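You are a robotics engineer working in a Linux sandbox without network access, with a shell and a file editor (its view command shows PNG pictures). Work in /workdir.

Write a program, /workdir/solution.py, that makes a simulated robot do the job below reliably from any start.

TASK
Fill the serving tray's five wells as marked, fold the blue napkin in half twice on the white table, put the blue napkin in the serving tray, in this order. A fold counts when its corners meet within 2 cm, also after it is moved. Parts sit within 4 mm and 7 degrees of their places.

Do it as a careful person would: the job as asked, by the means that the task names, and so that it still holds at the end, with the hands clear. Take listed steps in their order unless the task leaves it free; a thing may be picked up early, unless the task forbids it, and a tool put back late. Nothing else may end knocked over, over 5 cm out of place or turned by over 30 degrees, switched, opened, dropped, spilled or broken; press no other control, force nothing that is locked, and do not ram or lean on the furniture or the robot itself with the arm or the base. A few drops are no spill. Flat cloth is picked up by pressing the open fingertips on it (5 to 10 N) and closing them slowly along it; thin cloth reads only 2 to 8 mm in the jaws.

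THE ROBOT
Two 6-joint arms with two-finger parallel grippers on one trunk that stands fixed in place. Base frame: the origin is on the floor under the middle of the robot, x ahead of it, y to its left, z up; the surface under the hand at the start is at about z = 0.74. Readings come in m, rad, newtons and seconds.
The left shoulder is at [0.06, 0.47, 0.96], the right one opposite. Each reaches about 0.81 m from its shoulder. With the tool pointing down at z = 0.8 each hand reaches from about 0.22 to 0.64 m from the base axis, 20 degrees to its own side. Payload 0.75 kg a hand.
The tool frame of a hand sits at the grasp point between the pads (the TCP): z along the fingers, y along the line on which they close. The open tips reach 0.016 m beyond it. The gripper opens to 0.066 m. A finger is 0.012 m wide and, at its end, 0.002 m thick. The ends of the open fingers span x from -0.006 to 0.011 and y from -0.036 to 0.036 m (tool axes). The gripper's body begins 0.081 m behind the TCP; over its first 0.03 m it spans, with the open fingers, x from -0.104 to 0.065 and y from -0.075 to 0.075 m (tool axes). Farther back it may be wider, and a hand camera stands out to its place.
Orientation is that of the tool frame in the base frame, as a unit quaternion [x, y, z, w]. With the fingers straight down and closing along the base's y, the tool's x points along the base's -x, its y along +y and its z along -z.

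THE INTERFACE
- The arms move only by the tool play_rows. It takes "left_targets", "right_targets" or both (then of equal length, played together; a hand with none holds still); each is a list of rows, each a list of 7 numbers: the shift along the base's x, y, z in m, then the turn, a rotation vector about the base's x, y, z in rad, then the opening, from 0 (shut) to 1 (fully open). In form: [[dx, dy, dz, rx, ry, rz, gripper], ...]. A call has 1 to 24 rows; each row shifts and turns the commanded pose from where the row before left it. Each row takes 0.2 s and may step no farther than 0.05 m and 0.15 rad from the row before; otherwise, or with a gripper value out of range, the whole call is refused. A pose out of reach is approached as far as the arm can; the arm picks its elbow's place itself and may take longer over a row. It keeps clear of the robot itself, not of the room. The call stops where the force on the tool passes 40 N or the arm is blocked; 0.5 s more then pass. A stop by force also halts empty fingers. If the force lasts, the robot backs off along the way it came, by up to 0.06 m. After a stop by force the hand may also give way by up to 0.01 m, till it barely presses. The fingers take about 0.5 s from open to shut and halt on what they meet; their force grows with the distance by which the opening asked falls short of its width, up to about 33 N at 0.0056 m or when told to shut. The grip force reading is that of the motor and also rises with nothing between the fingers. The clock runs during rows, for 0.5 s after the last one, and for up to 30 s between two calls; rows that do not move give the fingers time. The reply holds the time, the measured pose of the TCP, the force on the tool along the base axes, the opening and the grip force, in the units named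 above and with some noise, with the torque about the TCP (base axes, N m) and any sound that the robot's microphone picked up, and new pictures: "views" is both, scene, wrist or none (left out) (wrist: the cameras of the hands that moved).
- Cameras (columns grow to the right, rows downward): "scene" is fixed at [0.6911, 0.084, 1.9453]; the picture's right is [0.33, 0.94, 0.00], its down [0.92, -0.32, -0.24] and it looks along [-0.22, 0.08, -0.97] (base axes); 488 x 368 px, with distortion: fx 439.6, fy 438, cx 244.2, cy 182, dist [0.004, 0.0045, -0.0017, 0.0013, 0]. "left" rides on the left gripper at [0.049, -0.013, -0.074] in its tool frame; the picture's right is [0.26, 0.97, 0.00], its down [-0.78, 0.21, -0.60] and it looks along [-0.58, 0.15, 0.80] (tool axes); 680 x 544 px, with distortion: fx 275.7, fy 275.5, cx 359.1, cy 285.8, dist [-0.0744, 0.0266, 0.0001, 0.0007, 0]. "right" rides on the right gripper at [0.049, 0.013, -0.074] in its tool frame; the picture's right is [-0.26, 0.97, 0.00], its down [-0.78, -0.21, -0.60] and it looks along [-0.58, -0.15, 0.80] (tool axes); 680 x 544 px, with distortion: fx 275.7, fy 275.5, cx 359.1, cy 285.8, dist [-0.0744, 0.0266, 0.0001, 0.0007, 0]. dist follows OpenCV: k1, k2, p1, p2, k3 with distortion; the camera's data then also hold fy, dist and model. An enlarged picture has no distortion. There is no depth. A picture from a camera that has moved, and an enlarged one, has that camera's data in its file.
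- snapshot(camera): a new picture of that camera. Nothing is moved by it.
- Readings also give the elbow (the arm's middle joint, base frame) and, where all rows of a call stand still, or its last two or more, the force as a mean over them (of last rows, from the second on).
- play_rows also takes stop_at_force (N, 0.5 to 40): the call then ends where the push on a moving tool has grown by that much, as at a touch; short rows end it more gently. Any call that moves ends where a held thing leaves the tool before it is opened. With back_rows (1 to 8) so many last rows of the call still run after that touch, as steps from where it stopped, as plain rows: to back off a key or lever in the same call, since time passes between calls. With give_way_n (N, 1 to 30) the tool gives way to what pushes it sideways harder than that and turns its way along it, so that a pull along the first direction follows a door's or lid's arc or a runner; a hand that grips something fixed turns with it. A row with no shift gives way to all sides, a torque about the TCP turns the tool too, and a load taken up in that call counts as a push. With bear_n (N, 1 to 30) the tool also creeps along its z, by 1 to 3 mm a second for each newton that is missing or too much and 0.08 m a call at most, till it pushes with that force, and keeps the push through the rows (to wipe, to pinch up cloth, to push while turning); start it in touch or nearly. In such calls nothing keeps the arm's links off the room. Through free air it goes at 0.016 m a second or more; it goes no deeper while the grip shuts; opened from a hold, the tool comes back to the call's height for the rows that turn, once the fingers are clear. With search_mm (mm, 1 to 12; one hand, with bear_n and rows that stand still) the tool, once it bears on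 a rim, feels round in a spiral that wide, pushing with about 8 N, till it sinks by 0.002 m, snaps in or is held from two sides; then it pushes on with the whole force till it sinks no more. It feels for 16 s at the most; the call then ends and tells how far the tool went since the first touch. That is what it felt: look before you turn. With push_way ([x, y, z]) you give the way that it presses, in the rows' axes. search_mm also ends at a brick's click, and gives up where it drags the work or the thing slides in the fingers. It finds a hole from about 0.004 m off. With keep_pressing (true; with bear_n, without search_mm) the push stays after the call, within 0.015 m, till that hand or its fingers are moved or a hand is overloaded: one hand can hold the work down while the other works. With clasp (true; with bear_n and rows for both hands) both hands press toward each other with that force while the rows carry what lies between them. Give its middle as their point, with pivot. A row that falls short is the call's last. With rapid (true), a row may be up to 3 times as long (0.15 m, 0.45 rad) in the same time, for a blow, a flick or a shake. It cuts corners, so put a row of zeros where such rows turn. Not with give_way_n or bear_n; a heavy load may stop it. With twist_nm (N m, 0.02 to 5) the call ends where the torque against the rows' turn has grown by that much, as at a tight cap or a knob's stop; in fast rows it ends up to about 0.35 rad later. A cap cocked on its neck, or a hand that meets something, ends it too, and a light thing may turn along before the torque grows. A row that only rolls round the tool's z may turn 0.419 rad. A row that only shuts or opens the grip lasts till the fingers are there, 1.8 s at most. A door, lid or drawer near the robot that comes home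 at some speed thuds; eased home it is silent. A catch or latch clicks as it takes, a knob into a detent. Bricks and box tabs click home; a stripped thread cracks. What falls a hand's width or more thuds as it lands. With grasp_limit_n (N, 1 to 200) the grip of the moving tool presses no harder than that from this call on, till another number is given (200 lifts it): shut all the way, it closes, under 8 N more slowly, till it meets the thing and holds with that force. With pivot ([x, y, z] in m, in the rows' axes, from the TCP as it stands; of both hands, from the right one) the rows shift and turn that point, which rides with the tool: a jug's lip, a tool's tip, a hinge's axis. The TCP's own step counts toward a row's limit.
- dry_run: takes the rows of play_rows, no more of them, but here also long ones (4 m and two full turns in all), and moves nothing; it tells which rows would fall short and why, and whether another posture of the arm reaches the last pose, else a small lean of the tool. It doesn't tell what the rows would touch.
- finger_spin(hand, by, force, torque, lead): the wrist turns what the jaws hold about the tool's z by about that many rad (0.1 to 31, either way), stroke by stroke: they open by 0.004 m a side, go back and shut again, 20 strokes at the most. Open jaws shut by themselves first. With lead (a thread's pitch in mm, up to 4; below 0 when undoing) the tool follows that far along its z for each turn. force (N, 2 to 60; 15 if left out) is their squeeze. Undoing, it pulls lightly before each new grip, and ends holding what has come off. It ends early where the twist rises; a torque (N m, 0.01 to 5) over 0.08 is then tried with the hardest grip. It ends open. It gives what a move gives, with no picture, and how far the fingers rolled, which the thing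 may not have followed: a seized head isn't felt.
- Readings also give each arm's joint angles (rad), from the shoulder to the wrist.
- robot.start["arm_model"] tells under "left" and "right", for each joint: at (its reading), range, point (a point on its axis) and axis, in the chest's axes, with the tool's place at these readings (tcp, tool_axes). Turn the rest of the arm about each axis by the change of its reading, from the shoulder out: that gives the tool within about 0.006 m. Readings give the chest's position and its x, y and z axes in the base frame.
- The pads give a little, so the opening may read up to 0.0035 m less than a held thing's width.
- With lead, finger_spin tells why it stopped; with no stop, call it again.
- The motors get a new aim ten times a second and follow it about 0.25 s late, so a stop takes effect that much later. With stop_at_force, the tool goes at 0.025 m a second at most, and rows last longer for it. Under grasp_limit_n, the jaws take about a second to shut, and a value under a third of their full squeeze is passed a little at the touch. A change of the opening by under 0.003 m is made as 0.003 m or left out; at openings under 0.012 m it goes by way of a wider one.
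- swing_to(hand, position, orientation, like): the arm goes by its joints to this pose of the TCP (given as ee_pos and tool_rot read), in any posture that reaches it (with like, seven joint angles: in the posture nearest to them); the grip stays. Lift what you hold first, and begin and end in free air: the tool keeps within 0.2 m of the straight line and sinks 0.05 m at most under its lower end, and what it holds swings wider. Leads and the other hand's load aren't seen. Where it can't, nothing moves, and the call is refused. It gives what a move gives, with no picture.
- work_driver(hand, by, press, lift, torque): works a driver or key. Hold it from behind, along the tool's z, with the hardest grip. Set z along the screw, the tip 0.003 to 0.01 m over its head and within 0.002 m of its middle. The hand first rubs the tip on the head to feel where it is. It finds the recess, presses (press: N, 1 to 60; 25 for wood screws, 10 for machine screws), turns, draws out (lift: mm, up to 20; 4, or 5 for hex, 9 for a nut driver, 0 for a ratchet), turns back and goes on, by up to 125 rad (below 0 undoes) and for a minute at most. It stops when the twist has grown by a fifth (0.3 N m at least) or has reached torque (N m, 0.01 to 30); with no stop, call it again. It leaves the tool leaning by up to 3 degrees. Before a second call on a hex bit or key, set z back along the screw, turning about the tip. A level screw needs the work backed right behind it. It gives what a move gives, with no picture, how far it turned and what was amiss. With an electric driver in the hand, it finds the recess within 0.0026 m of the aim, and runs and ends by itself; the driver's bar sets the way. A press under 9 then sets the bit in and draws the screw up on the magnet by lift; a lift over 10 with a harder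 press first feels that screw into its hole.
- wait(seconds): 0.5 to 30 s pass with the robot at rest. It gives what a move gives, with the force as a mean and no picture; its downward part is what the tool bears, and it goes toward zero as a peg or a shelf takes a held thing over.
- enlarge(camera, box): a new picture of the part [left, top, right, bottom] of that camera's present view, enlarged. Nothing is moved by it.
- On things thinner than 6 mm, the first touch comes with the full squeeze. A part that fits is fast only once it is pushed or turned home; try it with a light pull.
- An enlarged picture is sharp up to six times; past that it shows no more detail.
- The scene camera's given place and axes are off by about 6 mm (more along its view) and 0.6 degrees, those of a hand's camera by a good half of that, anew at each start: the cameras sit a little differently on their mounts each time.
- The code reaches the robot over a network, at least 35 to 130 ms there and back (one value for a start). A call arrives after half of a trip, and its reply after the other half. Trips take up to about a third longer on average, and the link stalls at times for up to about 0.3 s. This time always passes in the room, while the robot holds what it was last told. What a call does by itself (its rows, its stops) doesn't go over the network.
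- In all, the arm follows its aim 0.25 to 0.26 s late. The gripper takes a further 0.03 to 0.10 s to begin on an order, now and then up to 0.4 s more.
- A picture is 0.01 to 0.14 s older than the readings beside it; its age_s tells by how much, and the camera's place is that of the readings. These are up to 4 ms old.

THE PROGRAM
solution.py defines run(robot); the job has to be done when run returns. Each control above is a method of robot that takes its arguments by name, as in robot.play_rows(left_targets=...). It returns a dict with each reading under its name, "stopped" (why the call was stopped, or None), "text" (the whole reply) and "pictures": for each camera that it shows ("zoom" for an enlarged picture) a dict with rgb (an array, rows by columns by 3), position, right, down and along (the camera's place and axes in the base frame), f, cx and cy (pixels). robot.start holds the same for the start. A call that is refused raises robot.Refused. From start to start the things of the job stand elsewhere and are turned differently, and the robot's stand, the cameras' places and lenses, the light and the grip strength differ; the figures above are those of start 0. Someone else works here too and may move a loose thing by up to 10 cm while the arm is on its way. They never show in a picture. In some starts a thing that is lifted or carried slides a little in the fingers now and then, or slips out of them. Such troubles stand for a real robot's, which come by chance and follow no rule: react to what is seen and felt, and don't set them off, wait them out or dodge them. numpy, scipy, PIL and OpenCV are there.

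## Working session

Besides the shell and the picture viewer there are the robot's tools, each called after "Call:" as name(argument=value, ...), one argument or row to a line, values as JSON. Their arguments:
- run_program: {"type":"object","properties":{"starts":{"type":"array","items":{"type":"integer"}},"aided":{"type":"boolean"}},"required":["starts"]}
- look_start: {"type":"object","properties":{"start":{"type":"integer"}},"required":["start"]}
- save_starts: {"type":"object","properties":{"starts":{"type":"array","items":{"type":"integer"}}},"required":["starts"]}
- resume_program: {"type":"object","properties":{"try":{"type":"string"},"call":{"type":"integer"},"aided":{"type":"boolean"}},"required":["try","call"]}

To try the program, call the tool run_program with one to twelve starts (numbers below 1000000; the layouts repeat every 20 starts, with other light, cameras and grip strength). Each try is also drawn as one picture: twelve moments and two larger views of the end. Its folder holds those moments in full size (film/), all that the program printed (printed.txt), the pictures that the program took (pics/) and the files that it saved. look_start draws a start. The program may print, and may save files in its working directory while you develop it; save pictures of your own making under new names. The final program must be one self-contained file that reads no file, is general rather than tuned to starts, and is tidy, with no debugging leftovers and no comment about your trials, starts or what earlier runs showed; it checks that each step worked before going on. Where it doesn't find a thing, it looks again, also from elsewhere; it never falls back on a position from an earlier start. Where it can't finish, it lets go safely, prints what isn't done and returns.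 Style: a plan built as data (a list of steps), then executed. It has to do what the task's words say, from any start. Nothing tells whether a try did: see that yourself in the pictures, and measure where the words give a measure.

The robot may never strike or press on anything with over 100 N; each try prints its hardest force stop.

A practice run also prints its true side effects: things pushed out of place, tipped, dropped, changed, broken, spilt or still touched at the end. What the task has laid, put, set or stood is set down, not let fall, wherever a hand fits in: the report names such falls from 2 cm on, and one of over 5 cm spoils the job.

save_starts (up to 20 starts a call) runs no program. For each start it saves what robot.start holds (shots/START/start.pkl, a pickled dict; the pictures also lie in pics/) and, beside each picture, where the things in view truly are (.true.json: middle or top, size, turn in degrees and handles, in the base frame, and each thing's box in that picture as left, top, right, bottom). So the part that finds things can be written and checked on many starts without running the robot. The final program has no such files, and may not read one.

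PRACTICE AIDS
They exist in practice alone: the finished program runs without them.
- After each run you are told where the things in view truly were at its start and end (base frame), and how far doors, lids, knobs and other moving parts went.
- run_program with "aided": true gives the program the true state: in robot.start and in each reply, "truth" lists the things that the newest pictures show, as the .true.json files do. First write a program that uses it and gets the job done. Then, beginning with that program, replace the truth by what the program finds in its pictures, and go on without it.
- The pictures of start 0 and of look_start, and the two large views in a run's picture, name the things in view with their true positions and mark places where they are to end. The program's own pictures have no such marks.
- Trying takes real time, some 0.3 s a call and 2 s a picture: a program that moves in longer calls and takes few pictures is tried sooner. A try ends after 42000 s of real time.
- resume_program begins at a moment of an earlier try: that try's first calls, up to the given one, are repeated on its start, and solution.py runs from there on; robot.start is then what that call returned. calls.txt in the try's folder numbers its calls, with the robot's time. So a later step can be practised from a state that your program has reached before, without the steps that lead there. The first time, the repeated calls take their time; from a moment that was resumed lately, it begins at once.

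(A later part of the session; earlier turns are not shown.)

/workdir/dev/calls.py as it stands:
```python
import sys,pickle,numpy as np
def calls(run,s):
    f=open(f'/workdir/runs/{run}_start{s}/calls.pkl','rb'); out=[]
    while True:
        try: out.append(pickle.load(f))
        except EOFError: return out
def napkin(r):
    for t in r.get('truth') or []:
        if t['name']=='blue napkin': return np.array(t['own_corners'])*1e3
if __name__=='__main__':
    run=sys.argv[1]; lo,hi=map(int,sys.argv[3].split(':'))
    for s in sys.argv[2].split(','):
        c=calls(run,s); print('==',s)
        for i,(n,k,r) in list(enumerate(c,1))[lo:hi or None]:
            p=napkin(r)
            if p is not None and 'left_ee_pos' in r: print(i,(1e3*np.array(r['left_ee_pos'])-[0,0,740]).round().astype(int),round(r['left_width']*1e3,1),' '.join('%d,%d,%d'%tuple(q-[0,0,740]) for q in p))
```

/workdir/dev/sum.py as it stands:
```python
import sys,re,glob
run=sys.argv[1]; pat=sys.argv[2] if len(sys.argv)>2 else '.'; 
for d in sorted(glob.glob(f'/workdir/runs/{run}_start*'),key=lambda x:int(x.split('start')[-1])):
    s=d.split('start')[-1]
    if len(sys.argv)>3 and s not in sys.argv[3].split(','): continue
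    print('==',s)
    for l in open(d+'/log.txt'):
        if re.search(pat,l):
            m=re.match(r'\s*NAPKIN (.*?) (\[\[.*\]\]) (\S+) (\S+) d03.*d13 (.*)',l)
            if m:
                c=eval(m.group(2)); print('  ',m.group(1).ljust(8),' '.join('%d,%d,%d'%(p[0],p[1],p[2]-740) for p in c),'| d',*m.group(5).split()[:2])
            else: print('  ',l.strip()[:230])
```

```bash
cd /workdir && python3 dev/sum.py 057 'GATHERED|LENGTHS|NAPKIN (closed|undone|smoothed|hanging)|SPREAD|TROUBLE|take_sides' 2>&1 | cut -c1-220 | head -150
```

```text
== 212
   LENGTHS [366, 367]
   closed   253,21,1 330,-334,1 647,-273,1 571,83,1 | d 324 323
   GATHERED [366, 367] [37, 37]
   hanging  589,51,21 571,-309,13 584,-317,17 596,45,32 | d 14 16
   SPREAD fold1 370 [[5, 368, 1], [0, 2, 1], [0, -2, 2], [-8, 365, 2]] at [524, -322] top 0.758 0.51
   closed   518,55,17 513,-296,1 513,-299,2 507,48,21 | d 14 3
   SPREAD left off 13 [[4, -7, 2], [0, 2, 1], [0, -2, 2], [-6, -9, 2]] at [563, -74] top 0.766 0.26
   SPREAD before carry 13 [[5, -6, 2], [0, 2, 1], [0, -2, 2], [-5, -10, 2]] at [563, -74] top 0.766 0.26
   closed   566,-84,2 561,-76,1 562,-79,2 557,-87,2 | d 9 3
   SPREAD towing 9 [[5, -4, 2], [0, 2, 1], [0, -2, 2], [-4, -7, 2]] at [535, 10] top 0.818 0.22
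   SPREAD towing 9 [[4, -3, 2], [0, 2, 1], [0, -2, 2], [-5, -5, 3]] at [515, 93] top 0.818 0.22
   SPREAD towing 19 [[4, -7, 19], [0, 1, 2], [0, -1, 2], [-5, -6, 17]] at [508, 173] top 0.817 0.22
   SPREAD towing 8 [[5, 3, 9], [1, 1, 7], [-1, -1, 8], [-4, 4, 9]] at [512, 247] top 0.776 0.25
   SPREAD END 8 [[5, 3, 9], [1, 1, 7], [-1, -1, 8], [-4, 4, 9]] at [512, 247] top 0.77 0.26
== 213
   LENGTHS [363, 363]
   closed   274,176,1 267,-188,1 587,-203,1 596,161,1 | d 322 320
   GATHERED [363, 363] [37, 38]
   undone   259,175,1 252,-187,1 600,-203,1 609,158,1 | d 350 348
   LENGTHS [355, 353]
   closed   275,175,1 262,-188,1 581,-206,1 593,157,1 | d 319 320
   GATHERED [355, 353] [32, 29]
   hanging  580,80,20 574,-279,17 592,-288,19 593,72,26 | d 16 20
   SPREAD fold1 372 [[3, 369, 1], [0, 3, 1], [0, -3, 1], [-8, 363, 2]] at [531, -276] top 0.759 0.51
   closed   522,83,21 516,-267,1 515,-273,1 515,74,21 | d 11 6
   SPREAD left off 27 [[9, -23, 1], [0, 3, 1], [0, -3, 2], [0, -25, 1]] at [560, -62] top 0.766 0.27
   SPREAD before carry 27 [[12, -22, 1], [-1, 3, 1], [1, -3, 2], [2, -25, 1]] at [560, -62] top 0.766 0.27
   closed   569,-86,1 556,-69,1 558,-75,1 559,-91,1 | d 11 6
   SPREAD towing 21 [[-1, -19, 1], [2, 3, 1], [-2, -3, 1], [-11, -15, 1]] at [568, -18] top 0.825 0.21
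   SPREAD towing 20 [[1, -18, 1], [2, 3, 1], [-2, -3, 1], [-10, -14, 1]] at [654, 67] top 0.83 0.21
   SPREAD towing 13 [[10, -8, 1], [1, 2, 1], [-1, -2, 1], [-2, -10, 1]] at [723, 195] top 0.821 0.22
   SPREAD towing 12 [[11, -5, 8], [1, 1, 7], [-1, -1, 8], [-1, -8, 8]] at [702, 298] top 0.782 0.24
   SPREAD END 13 [[10, -6, 8], [1, 0, 7], [-1, 0, 8], [-1, -8, 8]] at [702, 297] top 0.772 0.25
== 214
   LENGTHS [364, 363]
   closed   250,122,1 289,-240,1 609,-211,1 568,150,1 | d 319 321
   GATHERED [364, 363] [208, 38]
   undone   229,119,1 271,-242,1 622,-209,1 579,152,1 | d 352 353
   LENGTHS [357, 356]
   closed   245,121,1 286,-240,1 606,-212,1 565,149,1 | d 321 321
   GATHERED [357, 356] [229, 31]
   undone   235,119,1 277,-242,1 620,-213,1 582,147,1 | d 348 344
   LENGTHS [356, 348]
   smoothed 217,114,1 254,-244,1 611,-215,1 573,147,1 | d 358 358
   LENGTHS [361, 361]
   closed   236,117,1 276,-245,1 596,-216,1 556,145,1 | d 321 321
   GATHERED [361, 361] [210, 36]
   undone   220,111,1 272,-249,1 608,-214,1 572,146,1 | d 354 338
   LENGTHS [357, 343]
   smoothed 194,107,1 246,-252,1 602,-207,1 549,153,1 | d 358 359
   LENGTHS [362, 362]
   closed   214,109,1 270,-251,1 589,-208,1 532,151,1 | d 321 322
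   GATHERED [362, 362] [233, 36]
   undone   207,106,1 269,-253,1 599,-209,1 546,151,1 | d 342 333
   LENGTHS [347, 337]
   smoothed 181,97,-13 235,-258,1 589,-209,1 531,150,1 | d 354 357
   LENGTHS [356, 361]
   closed   198,98,1 266,-260,1 573,-214,1 516,145,1 | d 321 310
   GATHERED [356, 361] [228, 44]
   hanging  571,61,15 584,-297,21 604,-301,21 584,59,27 | d 18 20
   SPREAD fold1 370 [[6, 369, 1], [-3, 1, 1], [3, -1, 2], [-9, 367, 2]] at [516, -293] top 0.758 0.52
   closed   513,79,13 513,-276,1 518,-276,2 501,76,16 | d 13 5
   SPREAD left off 11 [[6, 1, 2], [-3, 0, 1], [3, 0, 2], [-5, -2, 3]] at [537, -70] top 0.769 0.27
   SPREAD before carry 11 [[6, 2, 2], [-3, -1, 1], [3, 1, 2], [-5, -3, 3]] at [537, -70] top 0.769 0.27
   closed   556,-75,2 547,-77,1 553,-76,2 546,-80,2 | d 11 6
   SPREAD towing 14 [[10, 6, 2], [-3, 1, 1], [3, -1, 2], [-1, 5, 3]] at [531, 21] top 0.838 0.2
   SPREAD towing 22 [[13, 15, 1], [-3, 1, 1], [3, -1, 2], [1, 13, 2]] at [577, 156] top 0.872 0.18
   SPREAD towing 92 [[11, 76, 12], [-4, -2, 60], [4, 2, 64], [6, 12, 54]] at [584, 293] top 0.823 0.19
   SPREAD towing 96 [[-2, 95, 10], [-2, -1, 7], [2, 1, 7], [1, 16, 9]] at [576, 343] top 0.782 0.25
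   SPREAD END 95 [[-2, 94, 10], [-2, -1, 7], [2, 1, 7], [1, 16, 9]] at [576, 343] top 0.775 0.27
== 215
   LENGTHS [361, 361]
   closed   330,169,1 329,-194,1 648,-204,1 654,159,1 | d 324 319
   GATHERED [361, 361] [253, 40]
   undone   311,168,1 314,-196,1 666,-201,1 668,160,1 | d 357 352
   LENGTHS [357, 354]
   closed   328,170,1 330,-194,1 650,-202,1 651,161,1 | d 323 320
   GATHERED [357, 354] [249, 33]
   undone   309,167,1 318,-195,1 668,-196,1 663,165,1 | d 354 350
   LENGTHS [354, 350]
   closed   325,166,1 336,-198,1 641,-204,1 649,160,1 | d 324 305
   GATHERED [354, 350] [246, 44]
   undone   306,163,1 327,-200,1 647,-204,1 661,159,1 | d 355 320
   LENGTHS [356, 325]
   smoothed 259,164,1 279,-198,1 632,-188,1 617,174,1 | d 358 353
   LENGTHS [358, 354]
   closed   277,164,1 296,-199,1 598,-202,1 602,162,1 | d 325 302
   GATHERED [358, 354] [251, 48]
   undone   258,157,1 288,-203,1 603,-201,1 613,160,1 | d 355 315
   LENGTHS [354, 321]
   smoothed 233,158,-37 239,-200,-6 591,-184,1 568,176,1 | d 338 352
   LENGTHS [327, 350]
   smoothed 243,158,-76 248,-198,-52 553,-185,1 529,177,1 | d 297 310
   LENGTHS [286, 303]
   smoothed 248,162,-151 248,-195,-132 475,-187,1 456,174,1 | d 258 263
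   LENGTHS [210, 223]
   smoothed 265,125,-739 279,-208,-734 262,-160,-712 272,178,-739 | d 53 55
   take_sides the napkin is not in sight
   take_sides the napkin is not in sight
   take_sides the napkin is not in sight
   TROUBLE the open napkin is not found or not caught
== 216
   LENGTHS [365, 364]
   closed   306,128,1 270,-234,1 588,-272,1 624,90,1 | d 320 320
   GATHERED [365, 364] [39, 38]
   undone   293,128,1 259,-232,1 604,-271,1 636,88,1 | d 345 347
   LENGTHS [353, 355]
   closed   308,127,1 274,-235,1 593,-272,1 625,90,1 | d 319 321
   GATHERED [353, 355] [27, 28]
   hanging  594,81,19 574,-279,13 581,-287,18 611,73,30 | d 22 12
   SPREAD fold1 369 [[7, 367, 1], [-1, 2, 1], [1, -2, 2], [-11, 366, 2]] at [511, -293] top 0.757 0.51
   closed   526,88,12 515,-268,1 516,-270,2 513,74,27 | d 24 2
   SPREAD left off 103 [[3, 16, 101], [-1, 1, 1], [1, -1, 2], [6, -12, 2]] at [529, -69] top 0.851 0.23
   SPREAD before carry 97 [[-36, 71, 27], [-1, 1, 1], [1, -1, 2], [8, -11, 1]] at [529, -69] top 0.769 0.27
   SPREAD before carry 97 [[-36, 71, 27], [-1, 1, 1], [1, -1, 2], [8, -11, 1]] at [529, -69] top 0.769 0.27
   SPREAD before carry 97 [[-36, 71, 27], [-1, 1, 1], [1, -1, 2], [8, -11, 1]] at [529, -69] top 0.769 0.27
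   TROUBLE the folded napkin is not caught
== 217
   LENGTHS [362, 361]
   closed   328,145,1 328,-219,1 650,-224,1 646,140,1 | d 318 322
   GATHERED [362, 361] [38, 34]
   hanging  563,62,16 575,-288,16 588,-294,20 585,66,31 | d 27 15
   SPREAD fold1 369 [[6, 367, 1], [1, 2, 1], [-1, -2, 1], [-10, 361, 2]] at [525, -283] top 0.762 0.52
   closed   520,81,17 515,-272,1 514,-276,1 509,74,20 | d 13 4
   SPREAD left off 17 [[0, -6, 3], [0, 2, 1], [0, -2, 1], [-11, -10, 2]] at [553, -55] top 0.766 0.27
   SPREAD before carry 17 [[1, -6, 3], [0, 2, 1], [0, -2, 1], [-10, -11, 2]] at [553, -55] top 0.766 0.27
   closed   556,-76,3 554,-68,1 554,-72,1 544,-80,2 | d 13 4
   SPREAD towing 13 [[-1, -5, 3], [1, 2, 1], [-1, -2, 1], [-12, -1, 2]] at [549, -25] top 0.821 0.22
   SPREAD towing 13 [[-1, -4, 3], [1, 2, 1], [-1, -2, 1], [-12, 1, 3]] at [617, 60] top 0.822 0.22
   SPREAD towing 17 [[-1, -5, 12], [1, 0, 1], [-1, 0, 1], [-13, -3, 12]] at [667, 160] top 0.819 0.23
   SPREAD towing 13 [[0, 1, 9], [1, 0, 7], [-1, 0, 7], [-12, 4, 8]] at [685, 243] top 0.78 0.25
   SPREAD END 12 [[0, 0, 9], [1, 1, 7], [-1, -1, 7], [-11, 3, 8]] at [685, 242] top 0.769 0.27
== 218
   LENGTHS [362, 360]
   closed   314,95,1 337,-268,1 660,-254,1 636,109,1 | d 322 323
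   GATHERED [362, 360] [37, 36]
   hanging  589,79,18 569,-282,17 583,-290,21 592,72,27 | d 12 17
   SPREAD fold1 364 [[7, 364, 1], [-1, 0, 1], [1, 0, 2], [-7, 362, 2]] at [535, -264] top 0.759 0.51
   closed   564,71,1 495,-277,1 497,-278,2 549,71,2 | d 15 2
   SPREAD left off 11 [[6, -2, 2], [-1, 0, 1], [1, 0, 2], [-4, -7, 2]] at [544, -75] top 0.764 0.26
   SPREAD before carry 11 [[6, -2, 2], [-1, 0, 1], [1, 0, 2], [-4, -7, 2]] at [544, -75] top 0.764 0.26
   closed   535,-106,2 527,-102,1 529,-102,2 524,-109,2 | d 11 2
   SPREAD towing 12 [[7, -1, 2], [-1, 0, 1], [1, 0, 2], [-3, -7, 2]] at [534, 33] top 0.823 0.21
   SPREAD towing 11 [[7, -1, 2], [-1, -1, 1], [1, 1, 2], [-3, -7, 2]] at [519, 124] top 0.826 0.21
   SPREAD towing 13 [[7, 2, 3], [-1, 0, 1], [1, 0, 2], [-6, -2, 2]] at [504, 179] top 0.825 0.22
   SPREAD towing 13 [[7, 1, 7], [-1, 0, 7], [1, 0, 8], [-7, -1, 9]] at [524, 250] top 0.792 0.25
   SPREAD END 13 [[7, 1, 7], [-1, 0, 7], [1, 0, 8], [-7, -1, 9]] at [524, 250] top 0.771 0.27
== 219
   LENGTHS [364, 339]
```

```bash
cd /workdir && cat src/f_fold.py
```

```text
# ---------------------------------------------------------------- taking hold of cloth

# A pinch: the tool's pose and opening as the fingertips meet the table, and its pose at each width while they shut.
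Pinch = namedtuple("Pinch", "tool opening at")


def astride(arm, point, yaw, opening, spare=0.012):
    """A pinch in which both fingers gather the cloth toward the point between them."""
    tool = tip_at(point, pointing_down(yaw))
    tool = arm.leaning(tool, tool[:3, 1], spare)
    return Pinch(tool, opening, lambda width: tool)


def nip(anchor, outward, opening, axes, tilt, lag):
    """A pinch in which one finger stays on the cloth at the anchor and the other one sweeps the border up against it.

    The hand tilts, so that the sweeping finger keeps to the bare table.
    """
    tilted = turn(np.cross(UP, outward) * tilt)

    def at(width):
        sweeper = on_table(anchor) + outward * (width - lag * min(1, (opening - width) / 0.018)) + UP * 0.006 * abs(axes[2, 0])
        return tip_at(sweeper - tilted @ outward * width / 2, tilted @ axes[:3, :3])

    return Pinch(at(opening), opening, at)


def backed_off(arm, tool):
    return arm.leaning(raised(tool @ pose(-0.05 * UP), 0.045), tool[:3, 1], 0.006)


def lift_off(body, arms):
    body.move({arm: [raised(arm.tool, 0.025), backed_off(arm, arm.tool)] for arm in arms}, step=0.025)


def press(body, edges, pinches, force, hover, tries=1, **options):
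    """Presses the open fingertips on the cloth; False if the hand cameras do not find its edges where they were.

    With more than one try, a hand that lands off its place or with one finger higher is set down anew.
    """
    body.travel({arm: [cruising(arm, arm.tool), backed_off(arm, each.tool)] for arm, each in pinches.items()},
                {arm: each.opening for arm, each in pinches.items()}, views="wrist")
    goals = {}
    for arm, each in pinches.items():
        if arm.take_bearings(body.hand_view(arm), lambda eye: edges, 0.002 * (hover > 0.02)) is None:
            return False
        out = level(arm.bearing(each.tool[:3, 3]))
        give = np.r_[-(0.0004 + 0.00045 * force) * out, 0.009 * np.cross(UP, out)]
        goals[arm] = raised(nudged(each.tool, give, apply(each.tool, TIP)), hover)
    for left_over in range(tries)[::-1]:
        body.travel(goals)
        body.play({arm: [arm.reading_for(goal)] * (6 + int(hover / 0.003)) for arm, goal in goals.items()},
                  bear_n=force, push_way=DOWN, views="wrist", **options)
        for arm, goal in list(goals.items()):
            tool = pinches[arm].tool
            error = np.r_[(apply(arm.tool, TIP) - apply(tool, TIP)) * [1, 1, 0], gap(tool, arm.tool)[3:]]
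            note("pressed", arm.name, 1e3 * (apply(arm.tool, TIP) - apply(tool, TIP)), np.degrees(error[3:]))
            goals[arm] = nudged(goal, -0.8 * error, apply(goal, TIP))
            if abs(error[:3] @ tool[:3, 1]) < 0.002 and abs(error[3:] @ np.cross(UP, tool[:3, 1])) < 0.0095:
                del goals[arm]
        if not goals or not left_over:
            return True
        lift_off(body, goals)


def drag(body, edges, holds, shift, force):
    """Presses the open fingertips on the cloth and draws it along by the shift, or till it is taut."""
    if press(body, edges, holds, force, 0.012):
        body.play({arm: straight(arm.aim, pose(arm.aim[:3, 3] + shift, arm.aim), 0.006) for arm in holds}, bear_n=force, push_way=DOWN)
        for arm, each in holds.items(): note("dragged", arm.name, 1e3 * (apply(arm.tool, TIP) - apply(each.tool, TIP)))
        lift_off(body, holds)


def pinch(body, edges, pinches, force, hover, tries=1, is_sound=lambda: True):
    """Shuts the pressed fingertips along the cloth; False, with the cloth let go again, if the hold is empty or not sound."""
    def sweep(shares):
        widths = {arm: np.r_[np.linspace(each.opening, 0.013, 11), np.zeros(4)][shares] for arm, each in pinches.items()}
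        ways = {arm: [nudged(arm.aim, gap(each.at(arm.opening), each.at(width))) for width in widths[arm]] for arm, each in pinches.items()}
        body.play(ways, widths, bear_n=force, push_way=DOWN, views="wrist")

    if not press(body, edges, pinches, force, hover, tries):
        return False
    sweep(np.arange(1, 15))
    for arm, each in pinches.items(): note("closed", arm.name, 1e3 * (apply(arm.tool, TIP) - apply(each.at(0), TIP)), np.degrees(gap(each.at(0), arm.tool)[3:]), "WIDTH", round(1e3 * arm.width, 1))
    nap("closed")
    missed = [arm for arm in pinches if arm.width < THINNEST_HOLD]
    if missed:
        lift_off(body, missed)
    elif is_sound():
        return True
    pinches = {arm: each for arm, each in pinches.items() if arm not in missed}
    if pinches:
        sweep(np.arange(10, -1, -1)); nap("undone")
        lift_off(body, pinches)
    return False


def check_hold(arms):
    if min(arm.width for arm in arms) < THINNEST_HOLD:
        raise Trouble("the napkin has slipped out of the fingers")


def let_go(body, arm, outward, opening, way_off=((0, 0.03), (0, 0.08))):
    """Opens the hand so that the finger on the cloth's side stays and the held tail can fall outward.

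    Then the hand leaves by these steps outward and up.
    """
    apart = arm.tool[:3, 1] * np.sign(arm.tool[:3, 1] @ outward)
    widths = np.linspace(0.014, opening, 4)
    tools = [pose(arm.tool[:3, 3] + apart * width / 2, arm.tool) for width in widths]
    body.play({arm: [arm.reading_for(tool) for tool in tools]}, {arm: widths}, views="wrist")
    nap("opened")
    body.move({arm: [arm.leaning(pose(out * outward + height * UP) @ tools[-1], spare=0.004) for out, height in way_off]}, step=0.015, views="wrist")


# ---------------------------------------------------------------- the first fold

CREASE_X, HANGING = 0.364, 0.1575
SCOOP_WAYS = np.radians([-42, -50, -86])
SCOOP_LEAN, SCOOP_OPENING, SCOOP_HEIGHT, HOLD_LEAN = np.radians(57), 0.055, 0.005, np.radians(47)


def scooping(tip, way, lean, opening):
    """The tool with one finger under the other and the lower one's tip at this point, leant along the heading way."""
    tilt = turn(np.cross(level(way), UP) * lean)
    return tip_at(tip + tilt @ level(way) * opening / 2, tilt @ pointing_down(way - np.pi / 2))


def lower_tip(arm):
    return apply(arm.tool, TIP - Y * arm.width / 2)


def draw_clear(body, tray, cloth):
    """Draws the open napkin to the right if it lies too near the tray for the left hand; True if it lay clear."""
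    arm, (frame, _) = body.right, cloth.box()
    side = cloth.border(frame[:3, 3], frame[:3, 1])
    hand = apply(astride(body.left, side - 0.024 * frame[:3, 1], heading(-frame[:3, 1]), 0.05).tool, hand_points(0.05))
    for way in np.arange(0, 0.12, 0.01):
        if min(tray.clearance(points - way * Y) for points in (hand, cloth.outline)) > 0.018 + 0.015 * (way > 0):
            break
    note("draw clear", way)
    hold = astride(arm, cloth.border(frame[:3, 3], -frame[:3, 1]) + 0.035 * frame[:3, 1], heading(frame[:3, 1]), 0.062)
    if way:
        drag(body, cloth.edges, {arm: hold}, -(way + 0.008) * Y, 4)
    return not way


def side_lengths(cloth, frame):
    """How long the open napkin is along its left and its right side."""
    ends = [[cloth.border(apply(frame, [0.1 * way, side, 0]), way * frame[:3, 0], 0.01) for way in (-1, 1)] for side in (0.155, -0.155)]
    return np.array([np.linalg.norm(far - near) for near, far in ends])


def smooth(body, cloth):
    """Draws the open napkin's near half toward the robot, so that a ridge in its middle flattens out."""
    frame, _ = cloth.box()
    points = {arm: apply(frame, [-0.09, -0.145 * arm.hand, 0]) for arm in body.arms.values()}
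    way = 2 * HALF_SIDE + 0.015 - side_lengths(cloth, frame).min()
    drag(body, cloth.edges, {arm: astride(arm, point, arm.bearing(point), 0.05) for arm, point in points.items()}, -way * frame[:3, 0], 4); nap("smoothed")


def take_sides(body, tray, weave):
    """Pinches the open napkin at the middles of its left and right side; returns the two pinches."""
    def gathered_evenly():
        """A border that has been drawn in under the fingers would make one layer shorter than the other."""
        with suppress(Trouble):
            drawn_in = lengths - side_lengths(see_napkin(body, 0.0015), cloth.box()[0]); say("GATHERED", ints(lengths), ints(drawn_in))
            if V.pop("redo", 0): return False  #D
            return attempt > 6 or drawn_in.max() < 0.049
        return True

    for attempt in range(12):
        park(body, body.arms.values(), attempt % 2)
        try:
            cloth = see_napkin(body, 0.0015)
            if attempt < 3 and not draw_clear(body, tray, cloth):
                continue
            lengths = side_lengths(cloth, cloth.box()[0]); say("LENGTHS", ints(lengths))
            if lengths.min() < 2 * HALF_SIDE - 0.01 - 0.001 * attempt:
                smooth(body, cloth)
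                continue
            weave.learn(cloth); map_truth(weave)
        except Trouble as t:
            note("take_sides", t)
            continue
        points = {body.left: weave.at(0, HALF_SIDE - V["ldepth"]), body.right: weave.at(0, V["rdepth"] - HALF_SIDE)}
        V["ldepth"] = min(V["ldepth"], 0.023)  #D
        line = points[body.left] - points[body.right]
        pinches = {arm: astride(arm, point, heading(line * arm.hand), 0.047) for arm, point in points.items()}
        if pinch(body, cloth.edges, pinches, 4, 0.01, 4, gathered_evenly):
            return pinches
    raise Trouble("the open napkin is not found or not caught")


def crease_end(arm, tray):
    """How far to the left the folded napkin can be held, with room for the hand to lie low along its end."""
    def hand(ahead, way, lean=SCOOP_LEAN, opening=SCOOP_OPENING):
        tool = scooping(np.array([CREASE_X + ahead, 0.17 * ahead, TABLE_Z + 0.004]), way, lean, opening)
        return apply(tool, np.r_[hand_points(opening), arm.wrist + grid(*[[-0.04, 0, 0.04]] * 3)])

    points = np.concatenate([hand(0, SCOOP_WAYS[0]), hand(0.04, SCOOP_WAYS[1]), hand(0.085, SCOOP_WAYS[1]),
                             *[hand(0.13, way) for way in np.linspace(*SCOOP_WAYS[1:], 4)], hand(0.13, SCOOP_WAYS[2], HOLD_LEAN, 0)])
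    return next((y for y in np.arange(0.045, -0.04, -0.005) if tray.clearance(points + y * Y) > 0.016), -0.04)


def fold_once(body, tray, weave):
    """Hangs the napkin by the middles of its sides and lays it down doubled, with the crease toward the robot.

    The left hand turns its wrist over on the way, and stays with its lower finger under the crease's end.
    """
    left, right = body.left, body.right
    spots = {arm: each.tool for arm, each in take_sides(body, tray, weave).items()}
    origin = flat(apply(spots[left], TIP), heading(apply(spots[left], TIP) - apply(spots[right], TIP)) - np.pi / 2)
    left_y = crease_end(left, tray); note("left_y", left_y)

    def hands(frame):
        return {arm: arm.leaning(frame @ inverse(origin) @ spot, spare=0.012) for arm, spot in spots.items()}

    def above(ahead, height, roll=0.0):
        return pose([CREASE_X + ahead, left_y, TABLE_Z + height] + left.shift * [1, 1, 0], turn(-Y * roll))

    body.travel({arm: raised(arm.tool, 0.04) for arm in spots}, step=0.02)
    run = 1.18 * HANGING + 0.03
    top, start = pose(origin[:3, 3] - 0.02 * X + UP * (HANGING + 0.024), origin), above(run, HANGING + 0.024, 0.13)
    poses = [hands(frame) for frame in [between(origin, top, 0.5), top] + [between(top, start, k / 4) for k in range(1, 5)]]
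    body.move({arm: [each[arm] for each in poses] for arm in spots}, step=0.025, rest=2, views="wrist")
    nap("hanging")
    check_hold(spots)
    frames = [start]
    for frame in (above(run / 2 + 0.015, HANGING / 2 + 0.02, 0.2), above(0.03, 0.018, 0.26), above(0, 0.009, 0.26)):
        frames += straight(frames[-1], frame, 0.018)
    poses = [hands(frame) for frame in frames]
    tips = np.array([apply(each[left], TIP) for each in poses])
    last = left.reading_for(scooping(tips[-1], SCOOP_WAYS[0], np.radians(44), 0), -1)
    tips += np.linspace(apply(left.aim, TIP) - tips[0], apply(last, TIP) - tips[-1], len(tips))
    wrist = left.angles_for(last, -1)[3:]
    way = left.wrist_way(left.angles_for(left.aim), [wrist[0], 0.2, wrist[2]], [tips[0]] * 10)
    body.play({left: way + way[-1:]})
    over = left.wrist_way(left.angles_for(way[-1], 1), [wrist[0], -0.2, wrist[2]], [tips[0]] * 2)[-1]
    body.swing(left, over, -1)
    way = left.wrist_way(left.angles_for(over, -1), wrist, tips[1:])
    body.play({left: way + way[-1:], right: [right.reading_for(each[right]) for each in poses[1:]]}, views="wrist")
    nap("laid")
    check_hold(spots)
    if left.angles[4] > 0:
        raise Trouble("the left wrist did not stay turned over")
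    body.move({right: raised(right.tool, 0.003)}, {right: 0.02}, rest=1)
    away = [hands(above(*place))[right] for place in ((-0.022, 0.02, 0.13), (-0.03, 0.05), (-0.02, 0.1))]
    body.move({right: away}, step=0.025)
    strip = see_strip(body, weave)
    spread("fold1", weave.frame)
    sides = apply(inverse(weave.frame), [strip.border(weave.at(0.06, y), way * weave.frame[:3, 0]) for y in (-0.14, 0.1) for way in (-1, 1)])
    note("sides", ints(sides[:, 0]))
    if np.ptp(sides[:, 0]) > HALF_SIDE + 0.035:
        raise Trouble("the corners of the first fold do not meet")


def see_strip(body, weave):
    """Looks at the napkin folded once, with the right hand out of the way, and finds the frame of its upper layer."""
    for place in (0, 1):
        park(body, [body.right], place)
        try:
            strip = see_napkin(body, 0.0035)
            frame, sides = strip.box()
            weave.follow(strip, frame @ pose([sides[0] / 2 - HALF_SIDE - 0.004, 0, 0]), lambda threads: threads[:, 0] > 0.05)
            return strip
        except Trouble:
            if place:
                raise


def flat_edges(strip, weave, left_end):
    """The edges of the upper layer's squares where it lies flat, up to this far to the left."""
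    local = apply(inverse(weave.frame), strip.edges.points)
    return strip.edges[(local[:, 0] > 0.04) & (local[:, 1] < left_end)]


# ---------------------------------------------------------------- the second fold

OPEN_TAIL = 0.036
NIP_DEPTHS, NIP_WAY, NIP_LEAN = (0.027, 0.032, 0.029, 0.036, 0.032, 0.04), np.radians(32), np.radians(44)

# Places on the way down as the end is laid over: how far short of its goal and how high the left hand is, then how far
# ahead of it and above it the right hand is. The right hand leaves some slack, or the lower layer would turn.
LAY_OVER = ((0.145, 0.156, -0.011, -0.008), (0.052, 0.07, 0.0, -0.003))
LAY_DOWN = ((0.002, 0.022, -0.002, 0.0), (-0.002, 0.014, -0.003, 0.0))
WAY_OFF_CORNER = ((0.008, 0.008), (0.017, 0.018), (0.028, 0.03), (0.04, 0.05), (0.045, 0.08))


def take_open_corner(body, tray, weave):
    """Slides the left hand's lower finger along under the strip's end and shuts on both layers near the open corner.

    The right hand holds the strip down meanwhile.
    """
    arm, opening = body.left, SCOOP_OPENING
    for attempt in range(3):
        strip = see_strip(body, weave)
        pin = astride(body.right, weave.at(0.1, -0.03), heading(weave.frame[:3, 1]), 0.06)
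        if press(body, flat_edges(strip, weave, 0.13), {body.right: pin}, 3, 0.012, keep_pressing=True):
            break
    frame = weave.frame
    first, (plough, last) = SCOOP_WAYS[0], SCOOP_WAYS[1:] + heading(frame[:3, 0])
    start = lower_tip(arm)
    low = on_table(start) + UP * SCOOP_HEIGHT + 0.006 * level(first)
    goal = weave.at(HALF_SIDE - 0.042, HALF_SIDE - 0.023) + UP * SCOOP_HEIGHT
    state("pinned", arm, low, frame)
    shares = np.linspace(0.2, 1, 5)
    tools = [scooping(start + (low - start) * share, first, np.radians(44 + 13 * share ** 2), opening * share) for share in shares]
    body.play({arm: [arm.reading_for(tool) for tool in tools + tools[-1:]]}, {arm: [0.0, *np.maximum(opening * shares, 0.013)]}, views="wrist")
    state("open", arm, low, frame)
    arm.correct()
    turned = low + 0.3 * (goal - low) + 0.35 * frame[:3, 1] * ((goal - low) @ frame[:3, 1])
    tools = [scooping(low + share * (turned - low), first + share * (plough - first), SCOOP_LEAN, opening) for share in shares]
    body.glide(arm, tools + [scooping(tip, plough, SCOOP_LEAN, opening) for tip in ((turned + goal) / 2, goal)], 0.008, views="wrist")
    state("slid", arm, goal, frame)
    body.glide(arm, [scooping(goal, way, SCOOP_LEAN, opening) for way in np.linspace(plough, last, 8)[1:]], 0.01, views="wrist")
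    state("round", arm, goal, frame)
    widths, shares = [*np.linspace(opening, 0.013, 5)[1:], 0.0, 0.0, 0.0], [0.3, 0.55, 0.8, 1, 1, 1, 1]
    tools = [scooping(goal + UP * share * (0.011 - SCOOP_HEIGHT), last, SCOOP_LEAN + share * (HOLD_LEAN - SCOOP_LEAN), width)
             for share, width in zip(shares, widths)]
    body.play({arm: [arm.reading_for(tool) for tool in tools]}, {arm: widths}, views="wrist")
    state("shut", arm, goal, frame)
    lift_off(body, [body.right])
    check_hold([arm])


def take_closed_corner(body, weave):
    """Nips the crease's left end with the right hand; returns where the nipped place lay, and how far from the end."""
    arm = body.right
    for depth in NIP_DEPTHS:
        strip = see_strip(body, weave)
        across, along = weave.frame[:3, 0], weave.frame[:3, 1]
        anchor = strip.border(weave.at(0, HALF_SIDE - 0.045), -across) + 0.025 * across + (0.045 - depth) * along
        state("seen", body.left, weave.at(HALF_SIDE, HALF_SIDE), weave.frame)
        outward = level(heading(along) + NIP_WAY)
        hold = nip(anchor, outward, depth + 0.023, pointing_down(heading(outward) - np.pi / 2, NIP_LEAN), 0.035, 0.0035)
        if pinch(body, flat_edges(strip, weave, 0.12), {arm: hold}, 3, 0.016):
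            hands(body)
            body.move({arm: tip_at(anchor + 0.004 * across + 0.04 * UP, hold.tool)}, step=0.015, rest=1, views="wrist")
            note("test lift", round(1e3 * arm.width, 1))
            if arm.width > THINNEST_HOLD + 0.0003:
                return anchor, depth
            body.move({arm: tip_at(anchor + 0.01 * UP, hold.tool)}, step=0.015)
            let_go(body, arm, outward, 0.04)
    raise Trouble("the napkin's closed corner is not caught")


def follow_end(body, weave):
    """Shifts the weave's frame to where the strip's right end has slid, if that end is in sight."""
    point, along = weave.at(0.16, -HALF_SIDE), weave.frame[:3, 1]
    area = point[:2] - [0.22, 0.14], point[:2] + [0.06, 0.14]
    view = body.scene_view(grid(*np.transpose(area), [TABLE_Z]))
    with suppress(Trouble):
        slid = Cloth(view, TABLE_Z + 0.002, area).border(point, -along, 0.008) - point; note("end slid", ints(slid @ along))
        if np.linalg.norm(slid) < 0.025:
            weave.frame = pose(slid + 0.002 * along) @ weave.frame


def fold_again(body, tray, weave):
    """Lifts the strip's left end by both corners, draws the strip along, and lays that end over on the other one."""
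    left, right = body.left, body.right
    see_strip(body, weave)
    held = (weave.at(HALF_SIDE, HALF_SIDE) - apply(left.tool, TIP)) @ weave.frame[:3, :3]; note("held", ints(held))
    anchor, depth = take_closed_corner(body, weave)
    tips = {right: anchor, left: on_table(apply(left.tool, TIP))}
    across = weave.frame[:3, 0]
    origin = flat(tips[left], heading(across))
    holds = {arm: inverse(origin) @ tip_at(tip + (arm is right) * 0.002 * across, arm.tool) for arm, tip in tips.items()}

    def carry(frames, step, leads=((0, 0),) * 3, **options):
        """Takes both holds through the frames, the right one ahead and higher by the leads."""
        body.travel({arm: [arm.leaning(frame @ pose(np.r_[0, -lead, rise] * (arm is right)) @ hold, spare=0.004)
                           for frame, (lead, rise) in zip(frames, leads)] for arm, hold in holds.items()}, step=step, **options)
        hands(body)
        check_hold(holds)

    def laid(back, height):
        return flat(weave.at(HALF_SIDE, -HALF_SIDE), heading(weave.frame[:3, 0])) @ pose([-held[0] - 0.001, OPEN_TAIL + back, height])

    carry([origin @ pose([0, 0, 0.05])], 0.02, views="wrist")
    top = pose([origin[0, 3], 0.14 + left.shift[1], TABLE_Z + 0.19])
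    carry([origin @ pose([0, 0.01, 0.11]), top], 0.025, [(0, -0.008)] * 2, views="wrist")
    drawn = see_napkin(body, 0.0035)
    end = drawn.outline[drawn.outline[:, 1] < drawn.outline[:, 1].min() + 0.06]
    guess = flat([end[:, 0].max() - HALF_SIDE - 0.003, end[:, 1].min() + HALF_SIDE + 0.005], 0.0)
    weave.follow(drawn, guess, lambda threads: (threads[:, 0] > 0.05) & (threads[:, 1] < -0.06))
    state("drawn", left, weave.at(HALF_SIDE, -HALF_SIDE), weave.frame); note("yaw", np.degrees(heading(weave.frame[:3, 0])), np.degrees(heading(across)))
    holds[right][:2, 3] += [-0.005, depth - OPEN_TAIL - apply(inverse(origin), anchor)[1]]
    carry([laid(*place[:2]) for place in LAY_OVER], 0.02, [place[2:] for place in LAY_OVER], views="both")
    state("half", left, weave.at(HALF_SIDE, -HALF_SIDE), weave.frame)
    follow_end(body, weave)
    carry([laid(*place[:2]) for place in LAY_DOWN], 0.012, [place[2:] for place in LAY_DOWN], views="both")
    state("laid", left, weave.at(HALF_SIDE, -HALF_SIDE), weave.frame)
    let_go(body, right, -weave.frame[:3, 1], 0.044)
    park(body, [right])
    let_go(body, left, -weave.frame[:3, 1], 0.046, WAY_OFF_CORNER)
    spread("left off", weave.frame)
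    body.move({left: left.leaning(top @ holds[left], spare=0.004)})
    body.swing(left, left.reading_for(pose([0.36, 0.25, 1.0], pointing_down(-1.6)), 1), 1)
    see_square(body, 0.0)


def see_square(body, floor):
    """Looks at the napkin with the hands out of the way, and makes sure that it lies folded to a quarter."""
    for place in (0, 1):
        park(body, body.arms.values(), place)
        try:
            square = see_napkin(body, floor + 0.007); note("square", ints(square.box()[1]))
            if abs(square.box()[1] - HALF_SIDE).max() > 0.038:
                raise Trouble("the napkin does not lie folded with its corners together")
            return square
        except Trouble:
            if place:
                raise
```

```bash
cd /workdir && python3 dev/sum.py 057 'GATHERED|LENGTHS|NAPKIN (closed|undone|smoothed|hanging)|SPREAD (fold1|left off|END)|TROUBLE|take_sides' 219 220 221 222 226 2>&1 | cut -c1-200; python3 dev/t81.py 057
```

```text
== 219
   LENGTHS [364, 339]
   smoothed 327,145,1 300,-216,1 659,-249,1 684,113,1 | d 358 361
   LENGTHS [363, 363]
   closed   353,145,1 324,-217,1 646,-250,1 673,113,1 | d 322 324
   GATHERED [363, 363] [36, 36]
   undone   332,145,1 311,-218,1 655,-250,1 682,112,1 | d 352 345
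   LENGTHS [357, 351]
   closed   349,141,1 328,-222,1 625,-258,1 670,103,1 | d 323 299
   GATHERED [357, 351] [32, 46]
   hanging  587,57,18 561,-304,33 565,-303,23 595,58,29 | d 14 11
   SPREAD fold1 373 [[19, 358, 1], [-10, -4, 1], [10, 4, 1], [-2, 369, 1]] at [507, -310] top 0.77 0.5
   closed   519,63,6 485,-284,1 503,-277,1 505,65,23 | d 22 19
   SPREAD left off 29 [[15, 9, 10], [-9, -5, 1], [9, 5, 1], [1, -8, 1]] at [535, -98] top 0.767 0.27
   closed   549,-84,9 523,-101,1 540,-92,1 535,-104,2 | d 25 19
   SPREAD END 38 [[26, 8, 13], [-11, -2, 7], [11, 2, 7], [3, -7, 8]] at [640, 233] top 0.772 0.27
057 212 rest   2  -7  -7  -8  13 | q1   2   3 q2   4   4 | shift   2  10   4  12 | end   4   3  -4   4   8 yaw  18  -4 w 11.2
057 213 rest   3 -24  -6 -24  27 | q1   7   6 q2   9   8 | shift   6  17   4  16 | end   9  -7  -2  -8  13 yaw  20   5 w 3.9
057 214 rest   6   0  -5  -1  11 | q1   6   6 q2  14  14 | shift  -3  92   7  17 | end   3  92   2  15  93 yaw  15   3 w 7.4
057 217 rest  -1  -6 -14  -6  16 | q1   1   1 q2   2   2 | shift   1   6   2   7 | end   0   0 -11   1  12 yaw  23  -9 w 10.9
057 218 rest   6  -3  -5  -7  11 | q1   0   1 q2   0   1 | shift   0   5  -1   4 | end   6   2  -6  -2  13 yaw   5 -14 w 8.8
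057 219 rest  15   9   1  -8  27 | q1   4   0 q2   4   0 | shift   5   9   4   3 | end  20  17   5  -5  37 yaw   2 -24 w 2.4
057 220 rest  -1 -11 -10 -10  16 | q1   4   4 q2   6   5 | shift   0  13   2  13 | end  -1   2  -8   3   9 yaw  21   1 w 11.0
057 221 rest   3  -2  -5  -3   9 | q1   6   6 q2   6   6 | shift   7  18   6  18 | end  10  16   1  15  21 yaw  12 -15 w 8.1
057 222 rest   2 -15  -5 -13  18 | q1   5   5 q2   7   6 | shift   0  16  -2  13 | end   2   1  -7   0   9 yaw  17   3 w 10.9
057 226 rest   7  -4 -13  -6  19 | q1   0   1 q2   0   1 | shift   3   7   3   6 | end  10   3 -10   0  20 yaw   5  -4 w 10.5
10 rest [ 4.1 -6.3 -6.8 -8.6 16.7] [4.4 8.5 4.1 6.  6.1] 
shift [ 2.2 19.4  2.8 10.9] [ 2.9 24.7  2.8  5.1] 
end [ 6.3 13.1 -4.   2.3 23.5] [ 6.  27.3  5.2  7.2 24.6] fail 4
```

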